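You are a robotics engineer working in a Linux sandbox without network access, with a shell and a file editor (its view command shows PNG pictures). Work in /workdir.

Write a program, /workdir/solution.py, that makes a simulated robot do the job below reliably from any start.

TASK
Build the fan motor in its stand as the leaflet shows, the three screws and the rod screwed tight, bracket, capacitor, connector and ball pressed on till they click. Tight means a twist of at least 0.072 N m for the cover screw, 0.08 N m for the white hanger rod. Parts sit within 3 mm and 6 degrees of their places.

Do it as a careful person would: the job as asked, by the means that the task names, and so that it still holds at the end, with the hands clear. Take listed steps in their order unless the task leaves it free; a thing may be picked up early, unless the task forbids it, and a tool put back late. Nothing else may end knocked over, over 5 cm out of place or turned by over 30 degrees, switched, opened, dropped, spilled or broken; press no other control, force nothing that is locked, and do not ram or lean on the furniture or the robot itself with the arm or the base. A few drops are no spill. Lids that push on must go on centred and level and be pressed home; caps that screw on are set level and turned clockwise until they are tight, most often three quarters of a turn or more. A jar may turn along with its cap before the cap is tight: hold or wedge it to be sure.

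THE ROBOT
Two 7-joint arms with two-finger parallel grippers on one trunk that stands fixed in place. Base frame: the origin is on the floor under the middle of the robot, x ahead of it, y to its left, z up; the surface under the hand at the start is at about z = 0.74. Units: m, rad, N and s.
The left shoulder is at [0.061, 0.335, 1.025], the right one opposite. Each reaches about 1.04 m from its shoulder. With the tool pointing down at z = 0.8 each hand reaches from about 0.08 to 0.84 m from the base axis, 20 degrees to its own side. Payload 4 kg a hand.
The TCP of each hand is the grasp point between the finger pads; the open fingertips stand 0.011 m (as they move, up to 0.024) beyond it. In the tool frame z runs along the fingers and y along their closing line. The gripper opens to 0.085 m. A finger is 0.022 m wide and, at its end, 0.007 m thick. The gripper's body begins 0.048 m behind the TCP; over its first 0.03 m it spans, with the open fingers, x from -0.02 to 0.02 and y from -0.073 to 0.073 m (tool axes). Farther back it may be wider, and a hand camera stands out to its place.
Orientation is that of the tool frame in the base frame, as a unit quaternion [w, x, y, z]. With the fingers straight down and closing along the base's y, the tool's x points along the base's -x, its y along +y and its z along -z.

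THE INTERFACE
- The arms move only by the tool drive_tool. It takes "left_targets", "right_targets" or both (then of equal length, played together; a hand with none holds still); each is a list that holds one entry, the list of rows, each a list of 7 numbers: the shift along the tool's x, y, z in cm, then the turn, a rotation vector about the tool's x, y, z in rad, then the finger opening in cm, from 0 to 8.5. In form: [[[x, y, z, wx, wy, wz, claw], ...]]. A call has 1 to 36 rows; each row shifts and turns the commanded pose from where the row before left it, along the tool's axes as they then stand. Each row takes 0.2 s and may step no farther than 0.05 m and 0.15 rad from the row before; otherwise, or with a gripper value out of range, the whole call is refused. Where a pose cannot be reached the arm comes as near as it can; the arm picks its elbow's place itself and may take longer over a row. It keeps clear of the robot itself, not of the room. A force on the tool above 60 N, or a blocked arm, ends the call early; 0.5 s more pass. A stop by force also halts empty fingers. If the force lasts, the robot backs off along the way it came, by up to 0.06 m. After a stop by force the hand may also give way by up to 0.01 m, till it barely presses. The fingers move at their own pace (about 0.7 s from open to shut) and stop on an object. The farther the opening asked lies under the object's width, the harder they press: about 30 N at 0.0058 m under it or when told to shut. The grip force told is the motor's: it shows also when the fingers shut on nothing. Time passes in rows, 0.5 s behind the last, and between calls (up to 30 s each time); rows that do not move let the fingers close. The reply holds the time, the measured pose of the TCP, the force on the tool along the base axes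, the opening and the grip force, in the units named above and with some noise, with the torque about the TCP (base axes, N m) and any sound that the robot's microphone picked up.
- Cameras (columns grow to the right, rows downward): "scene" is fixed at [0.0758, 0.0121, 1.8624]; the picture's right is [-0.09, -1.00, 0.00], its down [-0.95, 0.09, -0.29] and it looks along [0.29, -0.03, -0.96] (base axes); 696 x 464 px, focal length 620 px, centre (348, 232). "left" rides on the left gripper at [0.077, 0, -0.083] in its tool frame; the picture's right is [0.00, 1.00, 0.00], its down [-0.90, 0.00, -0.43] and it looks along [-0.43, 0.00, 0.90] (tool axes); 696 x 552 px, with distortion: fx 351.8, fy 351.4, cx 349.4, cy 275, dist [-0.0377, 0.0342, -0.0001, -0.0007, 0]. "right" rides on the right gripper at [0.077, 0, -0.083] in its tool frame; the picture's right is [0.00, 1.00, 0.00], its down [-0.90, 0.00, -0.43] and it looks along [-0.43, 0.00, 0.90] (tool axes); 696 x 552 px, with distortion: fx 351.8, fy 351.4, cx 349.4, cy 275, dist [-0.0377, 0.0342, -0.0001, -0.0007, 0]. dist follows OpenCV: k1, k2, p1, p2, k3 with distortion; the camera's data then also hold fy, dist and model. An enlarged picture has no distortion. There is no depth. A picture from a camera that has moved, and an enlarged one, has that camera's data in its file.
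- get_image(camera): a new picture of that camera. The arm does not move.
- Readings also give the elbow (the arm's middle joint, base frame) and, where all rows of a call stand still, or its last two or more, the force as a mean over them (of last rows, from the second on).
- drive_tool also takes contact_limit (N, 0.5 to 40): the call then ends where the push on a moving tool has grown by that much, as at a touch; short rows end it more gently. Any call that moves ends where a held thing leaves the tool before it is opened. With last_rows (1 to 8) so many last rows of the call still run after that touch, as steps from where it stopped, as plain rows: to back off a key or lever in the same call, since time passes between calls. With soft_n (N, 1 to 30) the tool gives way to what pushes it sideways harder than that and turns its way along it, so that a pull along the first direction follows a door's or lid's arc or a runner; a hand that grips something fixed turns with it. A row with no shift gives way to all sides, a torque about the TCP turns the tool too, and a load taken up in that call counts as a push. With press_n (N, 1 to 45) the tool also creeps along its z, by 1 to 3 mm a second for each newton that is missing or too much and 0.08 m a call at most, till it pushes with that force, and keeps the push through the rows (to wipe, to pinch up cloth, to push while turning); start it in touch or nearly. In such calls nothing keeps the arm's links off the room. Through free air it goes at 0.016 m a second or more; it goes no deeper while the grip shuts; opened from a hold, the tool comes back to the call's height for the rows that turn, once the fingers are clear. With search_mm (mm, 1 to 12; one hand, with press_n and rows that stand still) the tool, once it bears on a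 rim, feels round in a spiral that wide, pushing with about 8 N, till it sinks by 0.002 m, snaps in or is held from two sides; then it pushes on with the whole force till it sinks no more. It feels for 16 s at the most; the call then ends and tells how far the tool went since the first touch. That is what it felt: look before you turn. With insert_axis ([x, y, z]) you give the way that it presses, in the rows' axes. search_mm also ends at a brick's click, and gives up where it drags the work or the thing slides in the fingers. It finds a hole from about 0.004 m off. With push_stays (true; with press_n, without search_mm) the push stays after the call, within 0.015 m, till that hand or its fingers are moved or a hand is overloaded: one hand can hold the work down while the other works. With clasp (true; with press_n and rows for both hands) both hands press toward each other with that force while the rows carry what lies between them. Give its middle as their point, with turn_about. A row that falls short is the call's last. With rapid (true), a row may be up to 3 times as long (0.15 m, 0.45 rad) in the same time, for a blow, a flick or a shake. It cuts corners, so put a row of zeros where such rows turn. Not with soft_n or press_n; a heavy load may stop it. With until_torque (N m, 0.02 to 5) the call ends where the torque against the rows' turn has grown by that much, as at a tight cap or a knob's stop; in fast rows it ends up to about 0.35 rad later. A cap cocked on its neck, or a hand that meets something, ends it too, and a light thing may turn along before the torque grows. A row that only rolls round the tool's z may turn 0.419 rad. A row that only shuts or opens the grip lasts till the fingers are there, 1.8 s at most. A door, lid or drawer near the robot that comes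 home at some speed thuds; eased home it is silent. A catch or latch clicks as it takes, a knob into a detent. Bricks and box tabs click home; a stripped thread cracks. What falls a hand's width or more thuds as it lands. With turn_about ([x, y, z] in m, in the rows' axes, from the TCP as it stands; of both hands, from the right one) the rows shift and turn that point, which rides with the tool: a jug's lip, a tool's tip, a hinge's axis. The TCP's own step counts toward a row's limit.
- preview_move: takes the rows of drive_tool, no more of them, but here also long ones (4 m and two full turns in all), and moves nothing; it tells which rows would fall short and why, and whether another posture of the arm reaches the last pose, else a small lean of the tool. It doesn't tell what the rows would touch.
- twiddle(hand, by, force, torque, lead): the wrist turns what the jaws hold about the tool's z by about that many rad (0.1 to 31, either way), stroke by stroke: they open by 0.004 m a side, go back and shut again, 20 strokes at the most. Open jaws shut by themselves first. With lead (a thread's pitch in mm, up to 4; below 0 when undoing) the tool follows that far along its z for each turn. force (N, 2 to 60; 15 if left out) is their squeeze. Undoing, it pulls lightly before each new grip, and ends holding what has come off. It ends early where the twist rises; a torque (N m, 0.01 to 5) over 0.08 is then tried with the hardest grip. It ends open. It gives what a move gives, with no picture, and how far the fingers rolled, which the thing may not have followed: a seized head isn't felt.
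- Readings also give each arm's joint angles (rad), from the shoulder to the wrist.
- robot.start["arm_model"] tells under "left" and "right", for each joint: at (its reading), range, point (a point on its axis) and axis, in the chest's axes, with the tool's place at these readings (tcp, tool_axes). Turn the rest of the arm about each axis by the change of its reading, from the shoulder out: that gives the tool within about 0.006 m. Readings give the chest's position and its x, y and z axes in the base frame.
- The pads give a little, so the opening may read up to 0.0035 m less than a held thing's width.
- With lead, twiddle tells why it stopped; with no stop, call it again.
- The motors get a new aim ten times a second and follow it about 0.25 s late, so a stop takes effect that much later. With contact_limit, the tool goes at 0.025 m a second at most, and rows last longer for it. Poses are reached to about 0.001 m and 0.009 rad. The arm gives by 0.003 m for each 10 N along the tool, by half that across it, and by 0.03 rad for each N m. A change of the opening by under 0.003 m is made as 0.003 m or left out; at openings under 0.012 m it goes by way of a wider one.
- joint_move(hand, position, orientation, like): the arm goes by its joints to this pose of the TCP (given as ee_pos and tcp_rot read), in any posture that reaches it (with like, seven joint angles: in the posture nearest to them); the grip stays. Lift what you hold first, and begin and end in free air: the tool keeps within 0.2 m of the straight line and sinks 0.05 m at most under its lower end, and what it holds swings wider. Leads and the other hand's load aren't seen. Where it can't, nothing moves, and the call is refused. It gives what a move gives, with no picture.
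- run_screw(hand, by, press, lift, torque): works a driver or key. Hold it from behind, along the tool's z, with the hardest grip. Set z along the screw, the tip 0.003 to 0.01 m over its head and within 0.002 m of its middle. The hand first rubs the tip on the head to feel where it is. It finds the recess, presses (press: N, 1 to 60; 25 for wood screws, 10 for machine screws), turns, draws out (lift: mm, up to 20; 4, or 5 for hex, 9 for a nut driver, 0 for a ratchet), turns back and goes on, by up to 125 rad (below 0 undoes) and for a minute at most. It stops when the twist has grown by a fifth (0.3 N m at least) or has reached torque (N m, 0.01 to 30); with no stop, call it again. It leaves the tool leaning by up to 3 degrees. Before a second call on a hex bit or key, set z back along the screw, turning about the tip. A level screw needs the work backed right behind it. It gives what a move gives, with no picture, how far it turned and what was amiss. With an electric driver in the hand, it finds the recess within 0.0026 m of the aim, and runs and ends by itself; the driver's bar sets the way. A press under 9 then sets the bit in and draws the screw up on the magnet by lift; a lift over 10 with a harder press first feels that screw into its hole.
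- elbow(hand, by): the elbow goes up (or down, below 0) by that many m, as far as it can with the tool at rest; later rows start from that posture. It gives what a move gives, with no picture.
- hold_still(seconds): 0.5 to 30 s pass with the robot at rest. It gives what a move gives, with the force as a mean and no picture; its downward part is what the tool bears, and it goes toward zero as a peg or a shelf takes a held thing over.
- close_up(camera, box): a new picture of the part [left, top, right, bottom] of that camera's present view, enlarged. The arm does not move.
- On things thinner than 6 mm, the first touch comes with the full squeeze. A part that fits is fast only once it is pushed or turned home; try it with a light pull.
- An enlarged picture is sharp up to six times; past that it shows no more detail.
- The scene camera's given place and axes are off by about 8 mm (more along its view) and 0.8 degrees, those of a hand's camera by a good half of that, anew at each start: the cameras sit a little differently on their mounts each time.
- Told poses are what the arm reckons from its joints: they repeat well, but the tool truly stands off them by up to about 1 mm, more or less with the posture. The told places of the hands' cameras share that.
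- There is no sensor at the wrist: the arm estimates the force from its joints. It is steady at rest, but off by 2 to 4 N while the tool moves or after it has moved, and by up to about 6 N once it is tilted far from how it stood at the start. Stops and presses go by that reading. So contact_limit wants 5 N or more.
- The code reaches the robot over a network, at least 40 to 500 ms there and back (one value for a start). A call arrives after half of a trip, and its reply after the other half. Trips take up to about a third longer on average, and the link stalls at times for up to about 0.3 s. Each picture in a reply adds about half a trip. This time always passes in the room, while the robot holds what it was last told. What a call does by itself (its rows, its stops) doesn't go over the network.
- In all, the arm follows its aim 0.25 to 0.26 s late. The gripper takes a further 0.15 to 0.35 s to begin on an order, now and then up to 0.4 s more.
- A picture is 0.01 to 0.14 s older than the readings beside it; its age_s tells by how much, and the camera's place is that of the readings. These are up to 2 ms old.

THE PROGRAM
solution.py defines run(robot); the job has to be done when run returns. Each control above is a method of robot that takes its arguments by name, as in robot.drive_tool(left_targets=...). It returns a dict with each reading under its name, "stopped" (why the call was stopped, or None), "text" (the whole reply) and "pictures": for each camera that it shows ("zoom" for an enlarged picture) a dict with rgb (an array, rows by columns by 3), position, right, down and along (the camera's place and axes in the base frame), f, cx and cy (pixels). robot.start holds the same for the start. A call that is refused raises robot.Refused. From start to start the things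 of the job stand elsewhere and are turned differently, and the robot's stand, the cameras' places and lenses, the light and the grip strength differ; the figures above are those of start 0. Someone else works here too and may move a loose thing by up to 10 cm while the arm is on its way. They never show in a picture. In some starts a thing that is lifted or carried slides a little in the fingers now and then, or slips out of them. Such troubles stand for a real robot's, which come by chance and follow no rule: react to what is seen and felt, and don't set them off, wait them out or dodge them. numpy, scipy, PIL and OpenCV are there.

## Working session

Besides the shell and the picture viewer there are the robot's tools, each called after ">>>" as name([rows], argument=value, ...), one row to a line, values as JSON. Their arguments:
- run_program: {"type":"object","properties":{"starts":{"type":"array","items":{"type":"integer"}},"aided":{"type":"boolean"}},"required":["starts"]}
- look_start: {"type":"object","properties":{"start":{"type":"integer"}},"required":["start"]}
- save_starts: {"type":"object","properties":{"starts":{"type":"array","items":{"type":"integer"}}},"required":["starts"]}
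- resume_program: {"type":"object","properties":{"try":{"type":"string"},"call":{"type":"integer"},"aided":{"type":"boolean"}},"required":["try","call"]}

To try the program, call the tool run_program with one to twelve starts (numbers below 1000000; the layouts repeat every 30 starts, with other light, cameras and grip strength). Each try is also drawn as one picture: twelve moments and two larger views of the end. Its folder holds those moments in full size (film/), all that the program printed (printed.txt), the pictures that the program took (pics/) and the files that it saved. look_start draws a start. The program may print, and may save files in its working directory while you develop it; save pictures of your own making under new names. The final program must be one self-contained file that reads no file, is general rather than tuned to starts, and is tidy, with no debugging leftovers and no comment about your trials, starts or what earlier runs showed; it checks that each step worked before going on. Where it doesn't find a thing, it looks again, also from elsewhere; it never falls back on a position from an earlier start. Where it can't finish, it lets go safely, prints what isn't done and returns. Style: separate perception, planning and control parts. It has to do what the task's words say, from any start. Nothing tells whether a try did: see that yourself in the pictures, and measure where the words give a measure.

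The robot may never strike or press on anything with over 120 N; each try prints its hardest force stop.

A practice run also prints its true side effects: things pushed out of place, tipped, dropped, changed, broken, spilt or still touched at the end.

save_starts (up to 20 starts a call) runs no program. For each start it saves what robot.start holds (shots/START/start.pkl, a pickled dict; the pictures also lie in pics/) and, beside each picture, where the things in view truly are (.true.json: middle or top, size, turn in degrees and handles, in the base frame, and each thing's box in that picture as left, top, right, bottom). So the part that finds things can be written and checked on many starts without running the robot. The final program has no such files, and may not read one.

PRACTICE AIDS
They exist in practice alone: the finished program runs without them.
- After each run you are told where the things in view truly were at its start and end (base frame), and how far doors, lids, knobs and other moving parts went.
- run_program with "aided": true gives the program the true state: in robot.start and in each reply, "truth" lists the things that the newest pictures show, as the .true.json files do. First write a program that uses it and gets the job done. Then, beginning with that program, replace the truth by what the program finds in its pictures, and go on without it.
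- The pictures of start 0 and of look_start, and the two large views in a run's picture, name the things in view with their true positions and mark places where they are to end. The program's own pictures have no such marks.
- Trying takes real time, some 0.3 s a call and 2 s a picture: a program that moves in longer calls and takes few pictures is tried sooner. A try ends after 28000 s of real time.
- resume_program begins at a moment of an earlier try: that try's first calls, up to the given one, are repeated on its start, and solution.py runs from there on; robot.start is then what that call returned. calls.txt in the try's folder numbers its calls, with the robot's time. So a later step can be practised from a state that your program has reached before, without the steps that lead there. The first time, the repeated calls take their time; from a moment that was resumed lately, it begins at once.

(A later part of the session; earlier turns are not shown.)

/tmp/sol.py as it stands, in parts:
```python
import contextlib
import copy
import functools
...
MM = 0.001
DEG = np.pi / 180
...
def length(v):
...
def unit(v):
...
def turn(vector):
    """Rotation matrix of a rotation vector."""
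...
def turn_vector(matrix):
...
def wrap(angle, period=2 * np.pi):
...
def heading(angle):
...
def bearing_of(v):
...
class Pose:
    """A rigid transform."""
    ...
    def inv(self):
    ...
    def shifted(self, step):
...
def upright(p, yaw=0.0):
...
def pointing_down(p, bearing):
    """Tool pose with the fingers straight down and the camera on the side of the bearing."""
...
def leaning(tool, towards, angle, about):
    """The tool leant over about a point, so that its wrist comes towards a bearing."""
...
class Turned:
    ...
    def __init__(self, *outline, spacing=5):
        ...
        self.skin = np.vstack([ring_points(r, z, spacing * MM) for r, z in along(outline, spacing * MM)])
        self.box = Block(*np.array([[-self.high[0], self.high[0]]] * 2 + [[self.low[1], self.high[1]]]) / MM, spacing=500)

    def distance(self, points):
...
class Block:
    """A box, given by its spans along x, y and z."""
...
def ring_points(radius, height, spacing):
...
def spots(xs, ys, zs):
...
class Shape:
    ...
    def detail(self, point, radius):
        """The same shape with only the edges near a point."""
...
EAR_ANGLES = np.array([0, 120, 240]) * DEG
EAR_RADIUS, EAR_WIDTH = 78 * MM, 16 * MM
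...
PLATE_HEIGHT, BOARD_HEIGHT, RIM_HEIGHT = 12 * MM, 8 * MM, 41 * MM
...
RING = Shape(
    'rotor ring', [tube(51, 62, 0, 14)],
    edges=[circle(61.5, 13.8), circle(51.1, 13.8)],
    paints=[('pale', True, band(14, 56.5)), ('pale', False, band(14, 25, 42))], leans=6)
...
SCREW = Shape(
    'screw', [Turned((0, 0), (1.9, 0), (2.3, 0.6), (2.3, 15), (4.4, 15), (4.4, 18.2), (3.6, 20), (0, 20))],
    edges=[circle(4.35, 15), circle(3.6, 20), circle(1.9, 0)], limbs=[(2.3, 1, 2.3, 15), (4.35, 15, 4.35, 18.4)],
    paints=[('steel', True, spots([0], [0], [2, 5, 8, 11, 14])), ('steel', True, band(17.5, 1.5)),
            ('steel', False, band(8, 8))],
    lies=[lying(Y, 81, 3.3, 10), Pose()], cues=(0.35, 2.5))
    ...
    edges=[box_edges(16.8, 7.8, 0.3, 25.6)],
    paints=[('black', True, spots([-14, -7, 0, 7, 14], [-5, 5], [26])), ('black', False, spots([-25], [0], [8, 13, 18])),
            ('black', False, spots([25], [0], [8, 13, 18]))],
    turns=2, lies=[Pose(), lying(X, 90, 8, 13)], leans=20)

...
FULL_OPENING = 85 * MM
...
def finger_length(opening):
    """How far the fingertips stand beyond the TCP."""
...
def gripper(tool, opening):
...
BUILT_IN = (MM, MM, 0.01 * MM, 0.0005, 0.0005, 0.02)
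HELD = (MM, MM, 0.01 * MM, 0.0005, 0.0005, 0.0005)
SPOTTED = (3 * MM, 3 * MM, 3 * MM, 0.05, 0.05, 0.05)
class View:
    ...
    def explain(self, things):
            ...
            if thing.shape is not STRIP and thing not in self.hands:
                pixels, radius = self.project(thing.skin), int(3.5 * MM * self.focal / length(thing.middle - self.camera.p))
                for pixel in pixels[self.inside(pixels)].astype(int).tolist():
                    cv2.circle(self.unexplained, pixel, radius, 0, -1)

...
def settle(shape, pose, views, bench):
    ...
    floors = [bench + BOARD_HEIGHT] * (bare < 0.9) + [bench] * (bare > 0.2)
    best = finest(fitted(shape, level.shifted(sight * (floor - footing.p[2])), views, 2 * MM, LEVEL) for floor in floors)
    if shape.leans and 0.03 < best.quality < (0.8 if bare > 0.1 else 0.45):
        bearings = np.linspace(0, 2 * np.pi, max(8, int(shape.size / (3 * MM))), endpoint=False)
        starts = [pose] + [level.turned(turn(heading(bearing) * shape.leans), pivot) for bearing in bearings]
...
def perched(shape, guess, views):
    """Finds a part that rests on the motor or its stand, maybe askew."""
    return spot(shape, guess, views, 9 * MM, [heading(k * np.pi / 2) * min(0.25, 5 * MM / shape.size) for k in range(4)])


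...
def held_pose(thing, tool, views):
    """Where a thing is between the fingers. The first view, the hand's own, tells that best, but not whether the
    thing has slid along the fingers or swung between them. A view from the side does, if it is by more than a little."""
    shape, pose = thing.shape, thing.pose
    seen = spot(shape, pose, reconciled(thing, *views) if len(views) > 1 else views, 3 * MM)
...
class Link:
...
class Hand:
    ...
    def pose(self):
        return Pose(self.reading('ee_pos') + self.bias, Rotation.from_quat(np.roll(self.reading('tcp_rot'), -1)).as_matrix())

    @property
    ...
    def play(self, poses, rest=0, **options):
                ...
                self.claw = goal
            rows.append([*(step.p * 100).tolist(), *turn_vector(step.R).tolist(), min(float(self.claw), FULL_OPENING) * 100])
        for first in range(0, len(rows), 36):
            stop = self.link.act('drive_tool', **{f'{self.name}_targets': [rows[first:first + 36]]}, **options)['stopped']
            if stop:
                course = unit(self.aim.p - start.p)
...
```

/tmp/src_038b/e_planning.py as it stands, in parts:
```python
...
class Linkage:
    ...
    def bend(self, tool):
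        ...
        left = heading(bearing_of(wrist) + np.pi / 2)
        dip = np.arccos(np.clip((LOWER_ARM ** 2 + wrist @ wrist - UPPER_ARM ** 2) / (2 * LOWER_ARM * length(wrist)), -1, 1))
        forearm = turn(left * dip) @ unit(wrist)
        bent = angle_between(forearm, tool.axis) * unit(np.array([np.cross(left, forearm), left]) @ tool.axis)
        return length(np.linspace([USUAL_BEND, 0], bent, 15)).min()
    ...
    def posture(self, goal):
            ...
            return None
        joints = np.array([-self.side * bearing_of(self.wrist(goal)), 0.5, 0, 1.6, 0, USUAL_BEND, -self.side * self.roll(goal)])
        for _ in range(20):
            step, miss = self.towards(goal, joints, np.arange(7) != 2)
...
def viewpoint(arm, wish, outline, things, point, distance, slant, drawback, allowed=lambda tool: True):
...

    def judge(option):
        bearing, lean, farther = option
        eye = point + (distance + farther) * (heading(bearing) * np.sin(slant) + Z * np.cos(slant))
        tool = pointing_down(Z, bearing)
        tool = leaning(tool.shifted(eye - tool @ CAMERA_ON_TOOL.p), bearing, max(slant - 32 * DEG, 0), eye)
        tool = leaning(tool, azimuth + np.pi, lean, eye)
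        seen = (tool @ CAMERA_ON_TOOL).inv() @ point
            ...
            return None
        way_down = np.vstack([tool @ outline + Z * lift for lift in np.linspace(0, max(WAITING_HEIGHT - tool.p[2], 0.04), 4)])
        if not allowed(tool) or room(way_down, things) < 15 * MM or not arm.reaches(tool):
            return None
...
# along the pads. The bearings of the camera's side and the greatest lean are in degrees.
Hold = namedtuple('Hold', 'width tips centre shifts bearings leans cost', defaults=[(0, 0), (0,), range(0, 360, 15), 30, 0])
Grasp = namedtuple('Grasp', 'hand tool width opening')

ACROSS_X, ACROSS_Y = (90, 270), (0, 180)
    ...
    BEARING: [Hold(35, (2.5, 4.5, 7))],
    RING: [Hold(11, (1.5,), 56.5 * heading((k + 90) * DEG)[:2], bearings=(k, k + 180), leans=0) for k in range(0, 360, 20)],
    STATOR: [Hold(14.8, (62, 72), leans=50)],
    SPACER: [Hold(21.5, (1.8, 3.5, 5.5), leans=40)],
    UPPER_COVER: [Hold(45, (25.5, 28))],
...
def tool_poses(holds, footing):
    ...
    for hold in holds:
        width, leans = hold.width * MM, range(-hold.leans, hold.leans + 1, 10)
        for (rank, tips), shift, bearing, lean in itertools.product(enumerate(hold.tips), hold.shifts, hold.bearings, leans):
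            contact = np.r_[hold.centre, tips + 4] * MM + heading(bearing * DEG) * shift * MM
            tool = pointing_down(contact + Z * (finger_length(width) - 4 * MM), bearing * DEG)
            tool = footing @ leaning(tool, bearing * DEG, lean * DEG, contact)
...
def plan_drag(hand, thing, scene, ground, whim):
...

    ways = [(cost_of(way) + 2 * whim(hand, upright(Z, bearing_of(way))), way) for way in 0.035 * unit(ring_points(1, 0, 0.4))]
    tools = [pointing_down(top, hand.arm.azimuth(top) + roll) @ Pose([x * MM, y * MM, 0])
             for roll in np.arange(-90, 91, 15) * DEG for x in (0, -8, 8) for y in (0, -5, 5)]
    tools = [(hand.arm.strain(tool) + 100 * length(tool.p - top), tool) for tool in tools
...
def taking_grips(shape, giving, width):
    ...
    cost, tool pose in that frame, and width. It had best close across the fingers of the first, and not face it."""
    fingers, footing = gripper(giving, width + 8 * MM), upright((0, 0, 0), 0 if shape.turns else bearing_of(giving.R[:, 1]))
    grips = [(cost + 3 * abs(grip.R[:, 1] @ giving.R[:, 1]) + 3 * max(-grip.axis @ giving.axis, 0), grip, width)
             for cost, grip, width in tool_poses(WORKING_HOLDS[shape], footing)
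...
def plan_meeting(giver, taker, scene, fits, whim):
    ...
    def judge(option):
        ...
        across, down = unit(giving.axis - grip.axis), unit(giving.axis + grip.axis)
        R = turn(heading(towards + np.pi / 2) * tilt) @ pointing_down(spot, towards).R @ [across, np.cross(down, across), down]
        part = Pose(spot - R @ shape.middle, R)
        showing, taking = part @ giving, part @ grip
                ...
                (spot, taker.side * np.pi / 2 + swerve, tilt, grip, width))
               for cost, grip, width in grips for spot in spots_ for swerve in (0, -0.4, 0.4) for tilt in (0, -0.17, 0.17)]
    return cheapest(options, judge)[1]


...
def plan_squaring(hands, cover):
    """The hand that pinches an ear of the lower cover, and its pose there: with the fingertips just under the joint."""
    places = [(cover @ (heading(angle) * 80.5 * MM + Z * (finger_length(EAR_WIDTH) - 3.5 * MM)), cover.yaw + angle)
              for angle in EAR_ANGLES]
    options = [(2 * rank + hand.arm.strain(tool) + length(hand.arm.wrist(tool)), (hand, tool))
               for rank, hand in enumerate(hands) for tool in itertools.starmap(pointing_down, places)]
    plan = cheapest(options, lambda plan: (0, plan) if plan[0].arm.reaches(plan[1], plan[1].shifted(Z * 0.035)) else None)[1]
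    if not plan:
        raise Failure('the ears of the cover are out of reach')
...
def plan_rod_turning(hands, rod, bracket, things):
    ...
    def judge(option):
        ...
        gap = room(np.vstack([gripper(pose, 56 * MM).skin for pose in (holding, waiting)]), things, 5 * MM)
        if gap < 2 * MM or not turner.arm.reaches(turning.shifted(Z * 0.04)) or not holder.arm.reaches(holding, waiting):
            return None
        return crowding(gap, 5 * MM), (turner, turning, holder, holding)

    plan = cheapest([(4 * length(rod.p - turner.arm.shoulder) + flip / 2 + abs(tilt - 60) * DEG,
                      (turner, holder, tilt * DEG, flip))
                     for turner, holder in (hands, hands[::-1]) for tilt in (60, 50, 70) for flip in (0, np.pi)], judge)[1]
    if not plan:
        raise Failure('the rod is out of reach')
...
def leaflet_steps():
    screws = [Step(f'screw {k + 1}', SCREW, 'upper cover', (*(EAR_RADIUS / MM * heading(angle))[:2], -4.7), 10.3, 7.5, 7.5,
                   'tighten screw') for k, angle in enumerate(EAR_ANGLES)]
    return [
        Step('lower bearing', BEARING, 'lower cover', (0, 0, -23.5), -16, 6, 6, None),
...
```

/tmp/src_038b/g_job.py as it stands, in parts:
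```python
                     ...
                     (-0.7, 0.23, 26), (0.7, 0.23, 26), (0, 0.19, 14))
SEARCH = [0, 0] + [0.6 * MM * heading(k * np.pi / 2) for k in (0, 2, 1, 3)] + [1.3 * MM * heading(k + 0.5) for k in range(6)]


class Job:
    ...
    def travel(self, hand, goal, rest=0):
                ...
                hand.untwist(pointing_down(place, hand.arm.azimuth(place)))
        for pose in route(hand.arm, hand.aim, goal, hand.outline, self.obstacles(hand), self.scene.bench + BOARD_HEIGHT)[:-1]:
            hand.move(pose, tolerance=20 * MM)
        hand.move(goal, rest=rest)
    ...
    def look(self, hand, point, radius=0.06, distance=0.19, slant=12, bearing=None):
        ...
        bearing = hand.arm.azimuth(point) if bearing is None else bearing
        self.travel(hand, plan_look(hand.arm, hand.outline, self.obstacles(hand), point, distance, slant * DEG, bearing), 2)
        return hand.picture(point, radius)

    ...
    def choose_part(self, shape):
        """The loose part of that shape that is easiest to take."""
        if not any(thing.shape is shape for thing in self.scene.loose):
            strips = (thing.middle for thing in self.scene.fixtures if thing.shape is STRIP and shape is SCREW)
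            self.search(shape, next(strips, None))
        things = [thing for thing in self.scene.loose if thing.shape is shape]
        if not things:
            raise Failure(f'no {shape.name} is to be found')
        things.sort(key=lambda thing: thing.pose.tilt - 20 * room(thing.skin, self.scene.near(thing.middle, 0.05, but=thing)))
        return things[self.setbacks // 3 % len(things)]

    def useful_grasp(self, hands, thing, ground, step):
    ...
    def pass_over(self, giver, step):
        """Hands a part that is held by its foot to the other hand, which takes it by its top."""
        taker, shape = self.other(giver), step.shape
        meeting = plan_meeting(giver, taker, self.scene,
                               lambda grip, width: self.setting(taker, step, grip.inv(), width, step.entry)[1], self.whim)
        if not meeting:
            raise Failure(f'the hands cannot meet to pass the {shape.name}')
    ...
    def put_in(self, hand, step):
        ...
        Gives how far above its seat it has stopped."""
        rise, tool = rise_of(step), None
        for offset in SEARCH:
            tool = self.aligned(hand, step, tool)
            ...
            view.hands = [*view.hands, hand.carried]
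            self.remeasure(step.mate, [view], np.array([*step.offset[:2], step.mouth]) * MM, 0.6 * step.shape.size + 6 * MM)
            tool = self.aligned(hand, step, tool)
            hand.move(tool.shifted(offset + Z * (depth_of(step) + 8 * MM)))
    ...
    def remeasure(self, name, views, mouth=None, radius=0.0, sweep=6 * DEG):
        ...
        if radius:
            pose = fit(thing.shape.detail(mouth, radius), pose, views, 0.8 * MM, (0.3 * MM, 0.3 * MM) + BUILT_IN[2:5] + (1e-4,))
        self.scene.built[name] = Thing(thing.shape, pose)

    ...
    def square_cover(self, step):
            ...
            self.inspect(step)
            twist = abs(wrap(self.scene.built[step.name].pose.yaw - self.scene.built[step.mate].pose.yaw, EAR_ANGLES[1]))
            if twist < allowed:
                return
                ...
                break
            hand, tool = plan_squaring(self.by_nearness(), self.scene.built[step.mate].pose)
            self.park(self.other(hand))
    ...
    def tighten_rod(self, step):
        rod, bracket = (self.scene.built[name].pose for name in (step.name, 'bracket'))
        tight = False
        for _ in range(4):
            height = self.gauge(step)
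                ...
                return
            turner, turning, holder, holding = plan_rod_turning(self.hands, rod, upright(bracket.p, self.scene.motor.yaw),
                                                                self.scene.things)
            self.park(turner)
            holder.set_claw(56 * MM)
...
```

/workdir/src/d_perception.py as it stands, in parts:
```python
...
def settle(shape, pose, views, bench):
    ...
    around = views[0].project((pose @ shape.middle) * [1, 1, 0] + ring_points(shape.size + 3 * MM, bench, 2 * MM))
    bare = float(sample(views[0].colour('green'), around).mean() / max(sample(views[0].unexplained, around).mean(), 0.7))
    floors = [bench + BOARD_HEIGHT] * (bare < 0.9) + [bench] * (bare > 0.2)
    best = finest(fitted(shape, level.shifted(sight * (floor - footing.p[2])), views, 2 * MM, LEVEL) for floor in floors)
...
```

```bash
cd /workdir; python3 - <<'P'
import sys
sys.path.insert(0,'dev')
from sub import *
sub('a',"import contextlib\n",'''"""Builds the fan motor in its stand as the leaflet shows.

Perception fits models of the parts to enlarged pictures of the hands' cameras. Planning chooses viewpoints, grasps
and ways that keep clear of what has been seen. Control carries the steps out, checks each by sight or by touch,
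and tries it again if it has not worked.
"""

import contextlib
''')
sub('b',"""        self.box = Block(*np.array([[-self.high[0], self.high[0]]] * 2 + [[self.low[1], self.high[1]]]) / MM, spacing=500)
""","""        across, up = np.array([[-self.high[0], self.high[0]], [self.low[1], self.high[1]]]) / MM
        self.box = Block(across, across, up, spacing=500)
""")
sub('c',"""    paints=[('black', True, spots([-14, -7, 0, 7, 14], [-5, 5], [26])), ('black', False, spots([-25], [0], [8, 13, 18])),
            ('black', False, spots([25], [0], [8, 13, 18]))],
""","""    paints=[('black', True, spots([-14, -7, 0, 7, 14], [-5, 5], [26]))]
    + [('black', False, spots([x], [0], [8, 13, 18])) for x in (-25, 25)],
""")
sub('d',"""                pixels, radius = self.project(thing.skin), int(3.5 * MM * self.focal / length(thing.middle - self.camera.p))
""","""                pixels = self.project(thing.skin)
                radius = int(3.5 * MM * self.focal / length(thing.middle - self.camera.p))
""")
sub('d',"""    bare = float(sample(views[0].colour('green'), around).mean() / max(sample(views[0].unexplained, around).mean(), 0.7))
""","""    green, uncovered = (sample(image, around).mean() for image in (views[0].colour('green'), views[0].unexplained))
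    bare = float(green / max(uncovered, 0.7))
""")
sub('d',"""    best = finest(fitted(shape, level.shifted(sight * (floor - footing.p[2])), views, 2 * MM, LEVEL) for floor in floors)
""","""    best = finest(fitted(shape, level.shifted(sight * (floor - footing.p[2])), views, 2 * MM, LEVEL)
                  for floor in floors)
""")
sub('d',"""    return spot(shape, guess, views, 9 * MM, [heading(k * np.pi / 2) * min(0.25, 5 * MM / shape.size) for k in range(4)])
""","""    tilts = [heading(k * np.pi / 2) * min(0.25, 5 * MM / shape.size) for k in range(4)]
    return spot(shape, guess, views, 9 * MM, tilts)
""")
sub('d',"""    thing has slid along the fingers or swung between them. A view from the side does, if it is by more than a little.\"\"\"
""","""    thing has slid along the fingers or swung between them. A view from the side does, unless it is very little.\"\"\"
""")
sub('e',"""        dip = np.arccos(np.clip((LOWER_ARM ** 2 + wrist @ wrist - UPPER_ARM ** 2) / (2 * LOWER_ARM * length(wrist)), -1, 1))
        forearm = turn(left * dip) @ unit(wrist)
""","""        cosine = (LOWER_ARM ** 2 + wrist @ wrist - UPPER_ARM ** 2) / (2 * LOWER_ARM * length(wrist))
        forearm = turn(left * np.arccos(np.clip(cosine, -1, 1))) @ unit(wrist)
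""")
sub('e',"""        joints = np.array([-self.side * bearing_of(self.wrist(goal)), 0.5, 0, 1.6, 0, USUAL_BEND, -self.side * self.roll(goal)])
""","""        first, last = -self.side * bearing_of(self.wrist(goal)), -self.side * self.roll(goal)
        joints = np.array([first, 0.5, 0, 1.6, 0, USUAL_BEND, last])
""")
sub('e',"""        way_down = np.vstack([tool @ outline + Z * lift for lift in np.linspace(0, max(WAITING_HEIGHT - tool.p[2], 0.04), 4)])
""","""        lifts = np.linspace(0, max(WAITING_HEIGHT - tool.p[2], 0.04), 4)
        way_down = np.vstack([tool @ outline + Z * lift for lift in lifts])
""")
sub('e',"""Hold = namedtuple('Hold', 'width tips centre shifts bearings leans cost', defaults=[(0, 0), (0,), range(0, 360, 15), 30, 0])
""","""Hold = namedtuple('Hold', 'width tips centre shifts bearings leans cost',
                  defaults=[(0, 0), (0,), range(0, 360, 15), 30, 0])
""")
sub('e',"""    RING: [Hold(11, (1.5,), 56.5 * heading((k + 90) * DEG)[:2], bearings=(k, k + 180), leans=0) for k in range(0, 360, 20)],
""","""    RING: [Hold(11, (1.5,), 56.5 * heading((k + 90) * DEG)[:2], bearings=(k, k + 180), leans=0)
           for k in range(0, 360, 20)],
""")
sub('e',"""        width, leans = hold.width * MM, range(-hold.leans, hold.leans + 1, 10)
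        for (rank, tips), shift, bearing, lean in itertools.product(enumerate(hold.tips), hold.shifts, hold.bearings, leans):
""","""        width, leans = hold.width * MM, range(-hold.leans, hold.leans + 1, 10)
        variants = itertools.product(enumerate(hold.tips), hold.shifts, hold.bearings, leans)
        for (rank, tips), shift, bearing, lean in variants:
""")
sub('e',"""    ways = [(cost_of(way) + 2 * whim(hand, upright(Z, bearing_of(way))), way) for way in 0.035 * unit(ring_points(1, 0, 0.4))]
""","""    ways = [(cost_of(way) + 2 * whim(hand, upright(Z, bearing_of(way))), way)
            for way in 0.035 * unit(ring_points(1, 0, 0.4))]
""")
sub('e',"""    fingers, footing = gripper(giving, width + 8 * MM), upright((0, 0, 0), 0 if shape.turns else bearing_of(giving.R[:, 1]))
""","""    fingers = gripper(giving, width + 8 * MM)
    footing = upright((0, 0, 0), 0 if shape.turns else bearing_of(giving.R[:, 1]))
""")
sub('e',"""        R = turn(heading(towards + np.pi / 2) * tilt) @ pointing_down(spot, towards).R @ [across, np.cross(down, across), down]
""","""        R = leaning(pointing_down(spot, towards), towards, tilt, spot).R @ [across, np.cross(down, across), down]
""")
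sub('e',"""               for cost, grip, width in grips for spot in spots_ for swerve in (0, -0.4, 0.4) for tilt in (0, -0.17, 0.17)]
""","""               for cost, grip, width in grips
               for spot in spots_ for swerve in (0, -0.4, 0.4) for tilt in (0, -0.17, 0.17)]
""")
sub('e',"""    places = [(cover @ (heading(angle) * 80.5 * MM + Z * (finger_length(EAR_WIDTH) - 3.5 * MM)), cover.yaw + angle)
""","""    def judge(option):
        hand, tool = option
        return (0, option) if hand.arm.reaches(tool, tool.shifted(Z * 0.035)) else None

    places = [(cover @ (heading(angle) * 80.5 * MM + Z * (finger_length(EAR_WIDTH) - 3.5 * MM)), cover.yaw + angle)
""")
sub('e',"""    plan = cheapest(options, lambda plan: (0, plan) if plan[0].arm.reaches(plan[1], plan[1].shifted(Z * 0.035)) else None)[1]
""","""    plan = cheapest(options, judge)[1]
""")
sub('e',"""        if gap < 2 * MM or not turner.arm.reaches(turning.shifted(Z * 0.04)) or not holder.arm.reaches(holding, waiting):
""","""        if gap < 2 * MM or not (turner.arm.reaches(turning.shifted(Z * 0.04)) and holder.arm.reaches(holding, waiting)):
""")
sub('e',"""    plan = cheapest([(4 * length(rod.p - turner.arm.shoulder) + flip / 2 + abs(tilt - 60) * DEG,
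                      (turner, holder, tilt * DEG, flip))
                     for turner, holder in (hands, hands[::-1]) for tilt in (60, 50, 70) for flip in (0, np.pi)], judge)[1]
""","""    options = [(4 * length(rod.p - turner.arm.shoulder) + flip / 2 + abs(tilt - 60) * DEG,
                (turner, holder, tilt * DEG, flip))
               for turner, holder in (hands, hands[::-1]) for tilt in (60, 50, 70) for flip in (0, np.pi)]
    plan = cheapest(options, judge)[1]
""")
sub('e',"""    screws = [Step(f'screw {k + 1}', SCREW, 'upper cover', (*(EAR_RADIUS / MM * heading(angle))[:2], -4.7), 10.3, 7.5, 7.5,
                   'tighten screw') for k, angle in enumerate(EAR_ANGLES)]
""","""    holes = [EAR_RADIUS / MM * heading(angle) for angle in EAR_ANGLES]
    screws = [Step(f'screw {number}', SCREW, 'upper cover', (x, y, -4.7), 10.3, 7.5, 7.5, 'tighten screw')
              for number, (x, y, _) in enumerate(holes, 1)]
""")
sub('f',"""        return Pose(self.reading('ee_pos') + self.bias, Rotation.from_quat(np.roll(self.reading('tcp_rot'), -1)).as_matrix())
""","""        rotation = Rotation.from_quat(np.roll(self.reading('tcp_rot'), -1))
        return Pose(self.reading('ee_pos') + self.bias, rotation.as_matrix())
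""")
sub('f',"""            rows.append([*(step.p * 100).tolist(), *turn_vector(step.R).tolist(), min(float(self.claw), FULL_OPENING) * 100])
""","""            rows.append(np.r_[step.p * 100, turn_vector(step.R), min(self.claw, FULL_OPENING) * 100].tolist())
""")
sub('f',"""            stop = self.link.act('drive_tool', **{f'{self.name}_targets': [rows[first:first + 36]]}, **options)['stopped']
""","""            targets = {f'{self.name}_targets': [rows[first:first + 36]]}
            stop = self.link.act('drive_tool', **targets, **options)['stopped']
""")
sub('g',"""SEARCH = [0, 0] + [0.6 * MM * heading(k * np.pi / 2) for k in (0, 2, 1, 3)] + [1.3 * MM * heading(k + 0.5) for k in range(6)]
""","""SEARCH = ([0, 0] + [0.6 * MM * heading(k * np.pi / 2) for k in (0, 2, 1, 3)]            # offsets for trying a hole
          + [1.3 * MM * heading(k + 0.5) for k in range(6)])
""")
sub('g',"""        for pose in route(hand.arm, hand.aim, goal, hand.outline, self.obstacles(hand), self.scene.bench + BOARD_HEIGHT)[:-1]:
""","""        floor = self.scene.bench + BOARD_HEIGHT
        for pose in route(hand.arm, hand.aim, goal, hand.outline, self.obstacles(hand), floor)[:-1]:
""")
sub('g',"""        self.travel(hand, plan_look(hand.arm, hand.outline, self.obstacles(hand), point, distance, slant * DEG, bearing), 2)
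""","""        tool = plan_look(hand.arm, hand.outline, self.obstacles(hand), point, distance, slant * DEG, bearing)
        self.travel(hand, tool, 2)
""")
sub('g',"""        \"\"\"The loose part of that shape that is easiest to take.\"\"\"
""","""        \"\"\"The loose part of that shape that is easiest to take.\"\"\"
        def trouble(thing):
            return thing.pose.tilt - 20 * room(thing.skin, self.scene.near(thing.middle, 0.05, but=thing))

""")
sub('g',"""        things.sort(key=lambda thing: thing.pose.tilt - 20 * room(thing.skin, self.scene.near(thing.middle, 0.05, but=thing)))
        return things[self.setbacks // 3 % len(things)]
""","""        return sorted(things, key=trouble)[self.setbacks // 3 % len(things)]
""")
sub('g',"""        taker, shape = self.other(giver), step.shape
        meeting = plan_meeting(giver, taker, self.scene,
                               lambda grip, width: self.setting(taker, step, grip.inv(), width, step.entry)[1], self.whim)
""","""        def fits(grip, width):
            return self.setting(taker, step, grip.inv(), width, step.entry)[1]

        taker, shape = self.other(giver), step.shape
        meeting = plan_meeting(giver, taker, self.scene, fits, self.whim)
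""")
sub('g',"""        rise, tool = rise_of(step), None
""","""        rise, mouth, tool = rise_of(step), np.array([*step.offset[:2], step.mouth]) * MM, None
""")
sub('g',"""            self.remeasure(step.mate, [view], np.array([*step.offset[:2], step.mouth]) * MM, 0.6 * step.shape.size + 6 * MM)
""","""            self.remeasure(step.mate, [view], mouth, 0.6 * step.shape.size + 6 * MM)
""")
sub('g',"""            pose = fit(thing.shape.detail(mouth, radius), pose, views, 0.8 * MM, (0.3 * MM, 0.3 * MM) + BUILT_IN[2:5] + (1e-4,))
""","""            pose = fit(thing.shape.detail(mouth, radius), pose, views, 0.8 * MM, REFINED)
""")
sub('d',"""HELD = (MM,""","""REFINED = (0.3 * MM, 0.3 * MM, 0.01 * MM, 0.0005, 0.0005, 0.0001)
HELD = (MM,""")
sub('g',"""            twist = abs(wrap(self.scene.built[step.name].pose.yaw - self.scene.built[step.mate].pose.yaw, EAR_ANGLES[1]))
""","""            upper, lower = (self.scene.built[name].pose for name in (step.name, step.mate))
            twist = abs(wrap(upper.yaw - lower.yaw, EAR_ANGLES[1]))
""")
sub('g',"plan_squaring(self.by_nearness(), self.scene.built[step.mate].pose)","plan_squaring(self.by_nearness(), lower)")
sub('g',"""        rod, bracket = (self.scene.built[name].pose for name in (step.name, 'bracket'))
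        tight = False
""","""        rod, tight = self.scene.built[step.name].pose, False
        bracket = upright(self.scene.built['bracket'].pose.p, self.scene.motor.yaw)
""")
sub('g',"""            turner, turning, holder, holding = plan_rod_turning(self.hands, rod, upright(bracket.p, self.scene.motor.yaw),
                                                                self.scene.things)
""","""            turner, turning, holder, holding = plan_rod_turning(self.hands, rod, bracket, self.scene.things)
""")
P
sed -i 's/\bspots_\b/places/g; s/\bturn_\b/attempt/g' src/e_planning.py src/g_job.py
grep -n '.\{121,\}' src/*.py; grep -n 'attempt\|places' src/g_job.py | head; cat src/*.py > /tmp/sol.py; python3 -m pyflakes /tmp/sol.py; timeout 280 python3 dev/dry.py 0 1 020_start1 2>&1 | tail -3 | cut -c1-250;  FLIP=1 timeout 250 python3 dev/dry.py 0 1 020_start1 2>&1 | tail -3| cut -c1-250; python3 /tmp/t10.py | grep measure
```

```text
37:        """Gives the hands their places to wait, that far to both sides of a y."""
249:        for attempt in range(5):
253:            awkward = thing.stance != UPRIGHT and attempt == 0 and self.setbacks % 3 == 2
020_start1 27s rows 5935 screw:shift l l0 o14; screw:shift l l0 o14; screw:shift l l0 o14; capacitor:right r l35 o14;
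bearing hidden 0.00/0.00 angle 94/94 | rotor ring hidden 0.17/0.17 angle 91/91 | stator hidden 0.06/0.06 angle 90/90 | spacer hidden 0.00/0.00 angle 95/95 | upper cover hidden 0.10/0.10 angle 74/74 | screw hidden 0.15/0.16 angle 93/93 | collar hidden
020_start1 37s rows 6235 screw:shift l l0 o14; screw:shift l l0 o14; screw:shift l l0 o14; bracket:pass r l10 o14; <75/75 z916> capacitor:right r l35 o8; connector:pass r l30 o14; <65/85 z913> [SWING] ball:pass r l0 o14; <65/85 z912> [SWING]
bearing hidden 0.00/0.00 angle 94/94 | rotor ring hidden 0.17/0.17 angle 91/91 | stator hidden 0.06/0.06 angle 90/90 | spacer hidden 0.00/0.00 angle 95/95 | upper cover hidden 0.10/0.10 angle 74/74 | screw hidden 0.15/0.16 angle 93/93 | collar hidden
  measure 0.5736187468237796 [577.6   -0.69 743.9 ]
  measure 0.4287118688255124 [576.55  -0.79 743.9 ]
  measure 0.5447252688320097 [577.72  -0.58 743.89]
python3.13: No module named pyflakes
```

```bash
cd /workdir; cat > dev/names.py <<'P'
import symtable,builtins,sys,re
src=open(sys.argv[1]).read(); top=symtable.symtable(src,'s','exec')
defined={s.get_name() for s in top.get_symbols() if s.is_assigned() or s.is_imported() or s.is_namespace()}
used=set()
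def walk(t):
    for s in t.get_symbols():
        if s.is_referenced() and (s.is_global() or t is top):
            used.add(s.get_name())
            if s.get_name() not in defined and not hasattr(builtins,s.get_name()): print('undefined',s.get_name(),t.get_name())
        elif t.get_type()=='function' and s.is_local() and not s.is_referenced() and not s.is_free() and s.get_name()!='_' and len(re.findall(r'\b'+re.escape(s.get_name())+r'\b',src))<2: print('unused local',s.get_name(),t.get_name())
    for c in t.get_children(): walk(c)
walk(top); print('unused globals',[n for n in defined-used if len(re.findall(r'\b'+n+r'\b',src))<2])
for m in re.findall(r'    def (\w+)\(self',src):
    if not m.startswith('__') and len(re.findall(r'\.'+m+r'\b',src))<1: print('unused method',m)
P
cat src/*.py > solution.py; python3 dev/names.py solution.py; wc solution.py
```

```text
unused globals ['run']
  2637  16123 131111 solution.py
```

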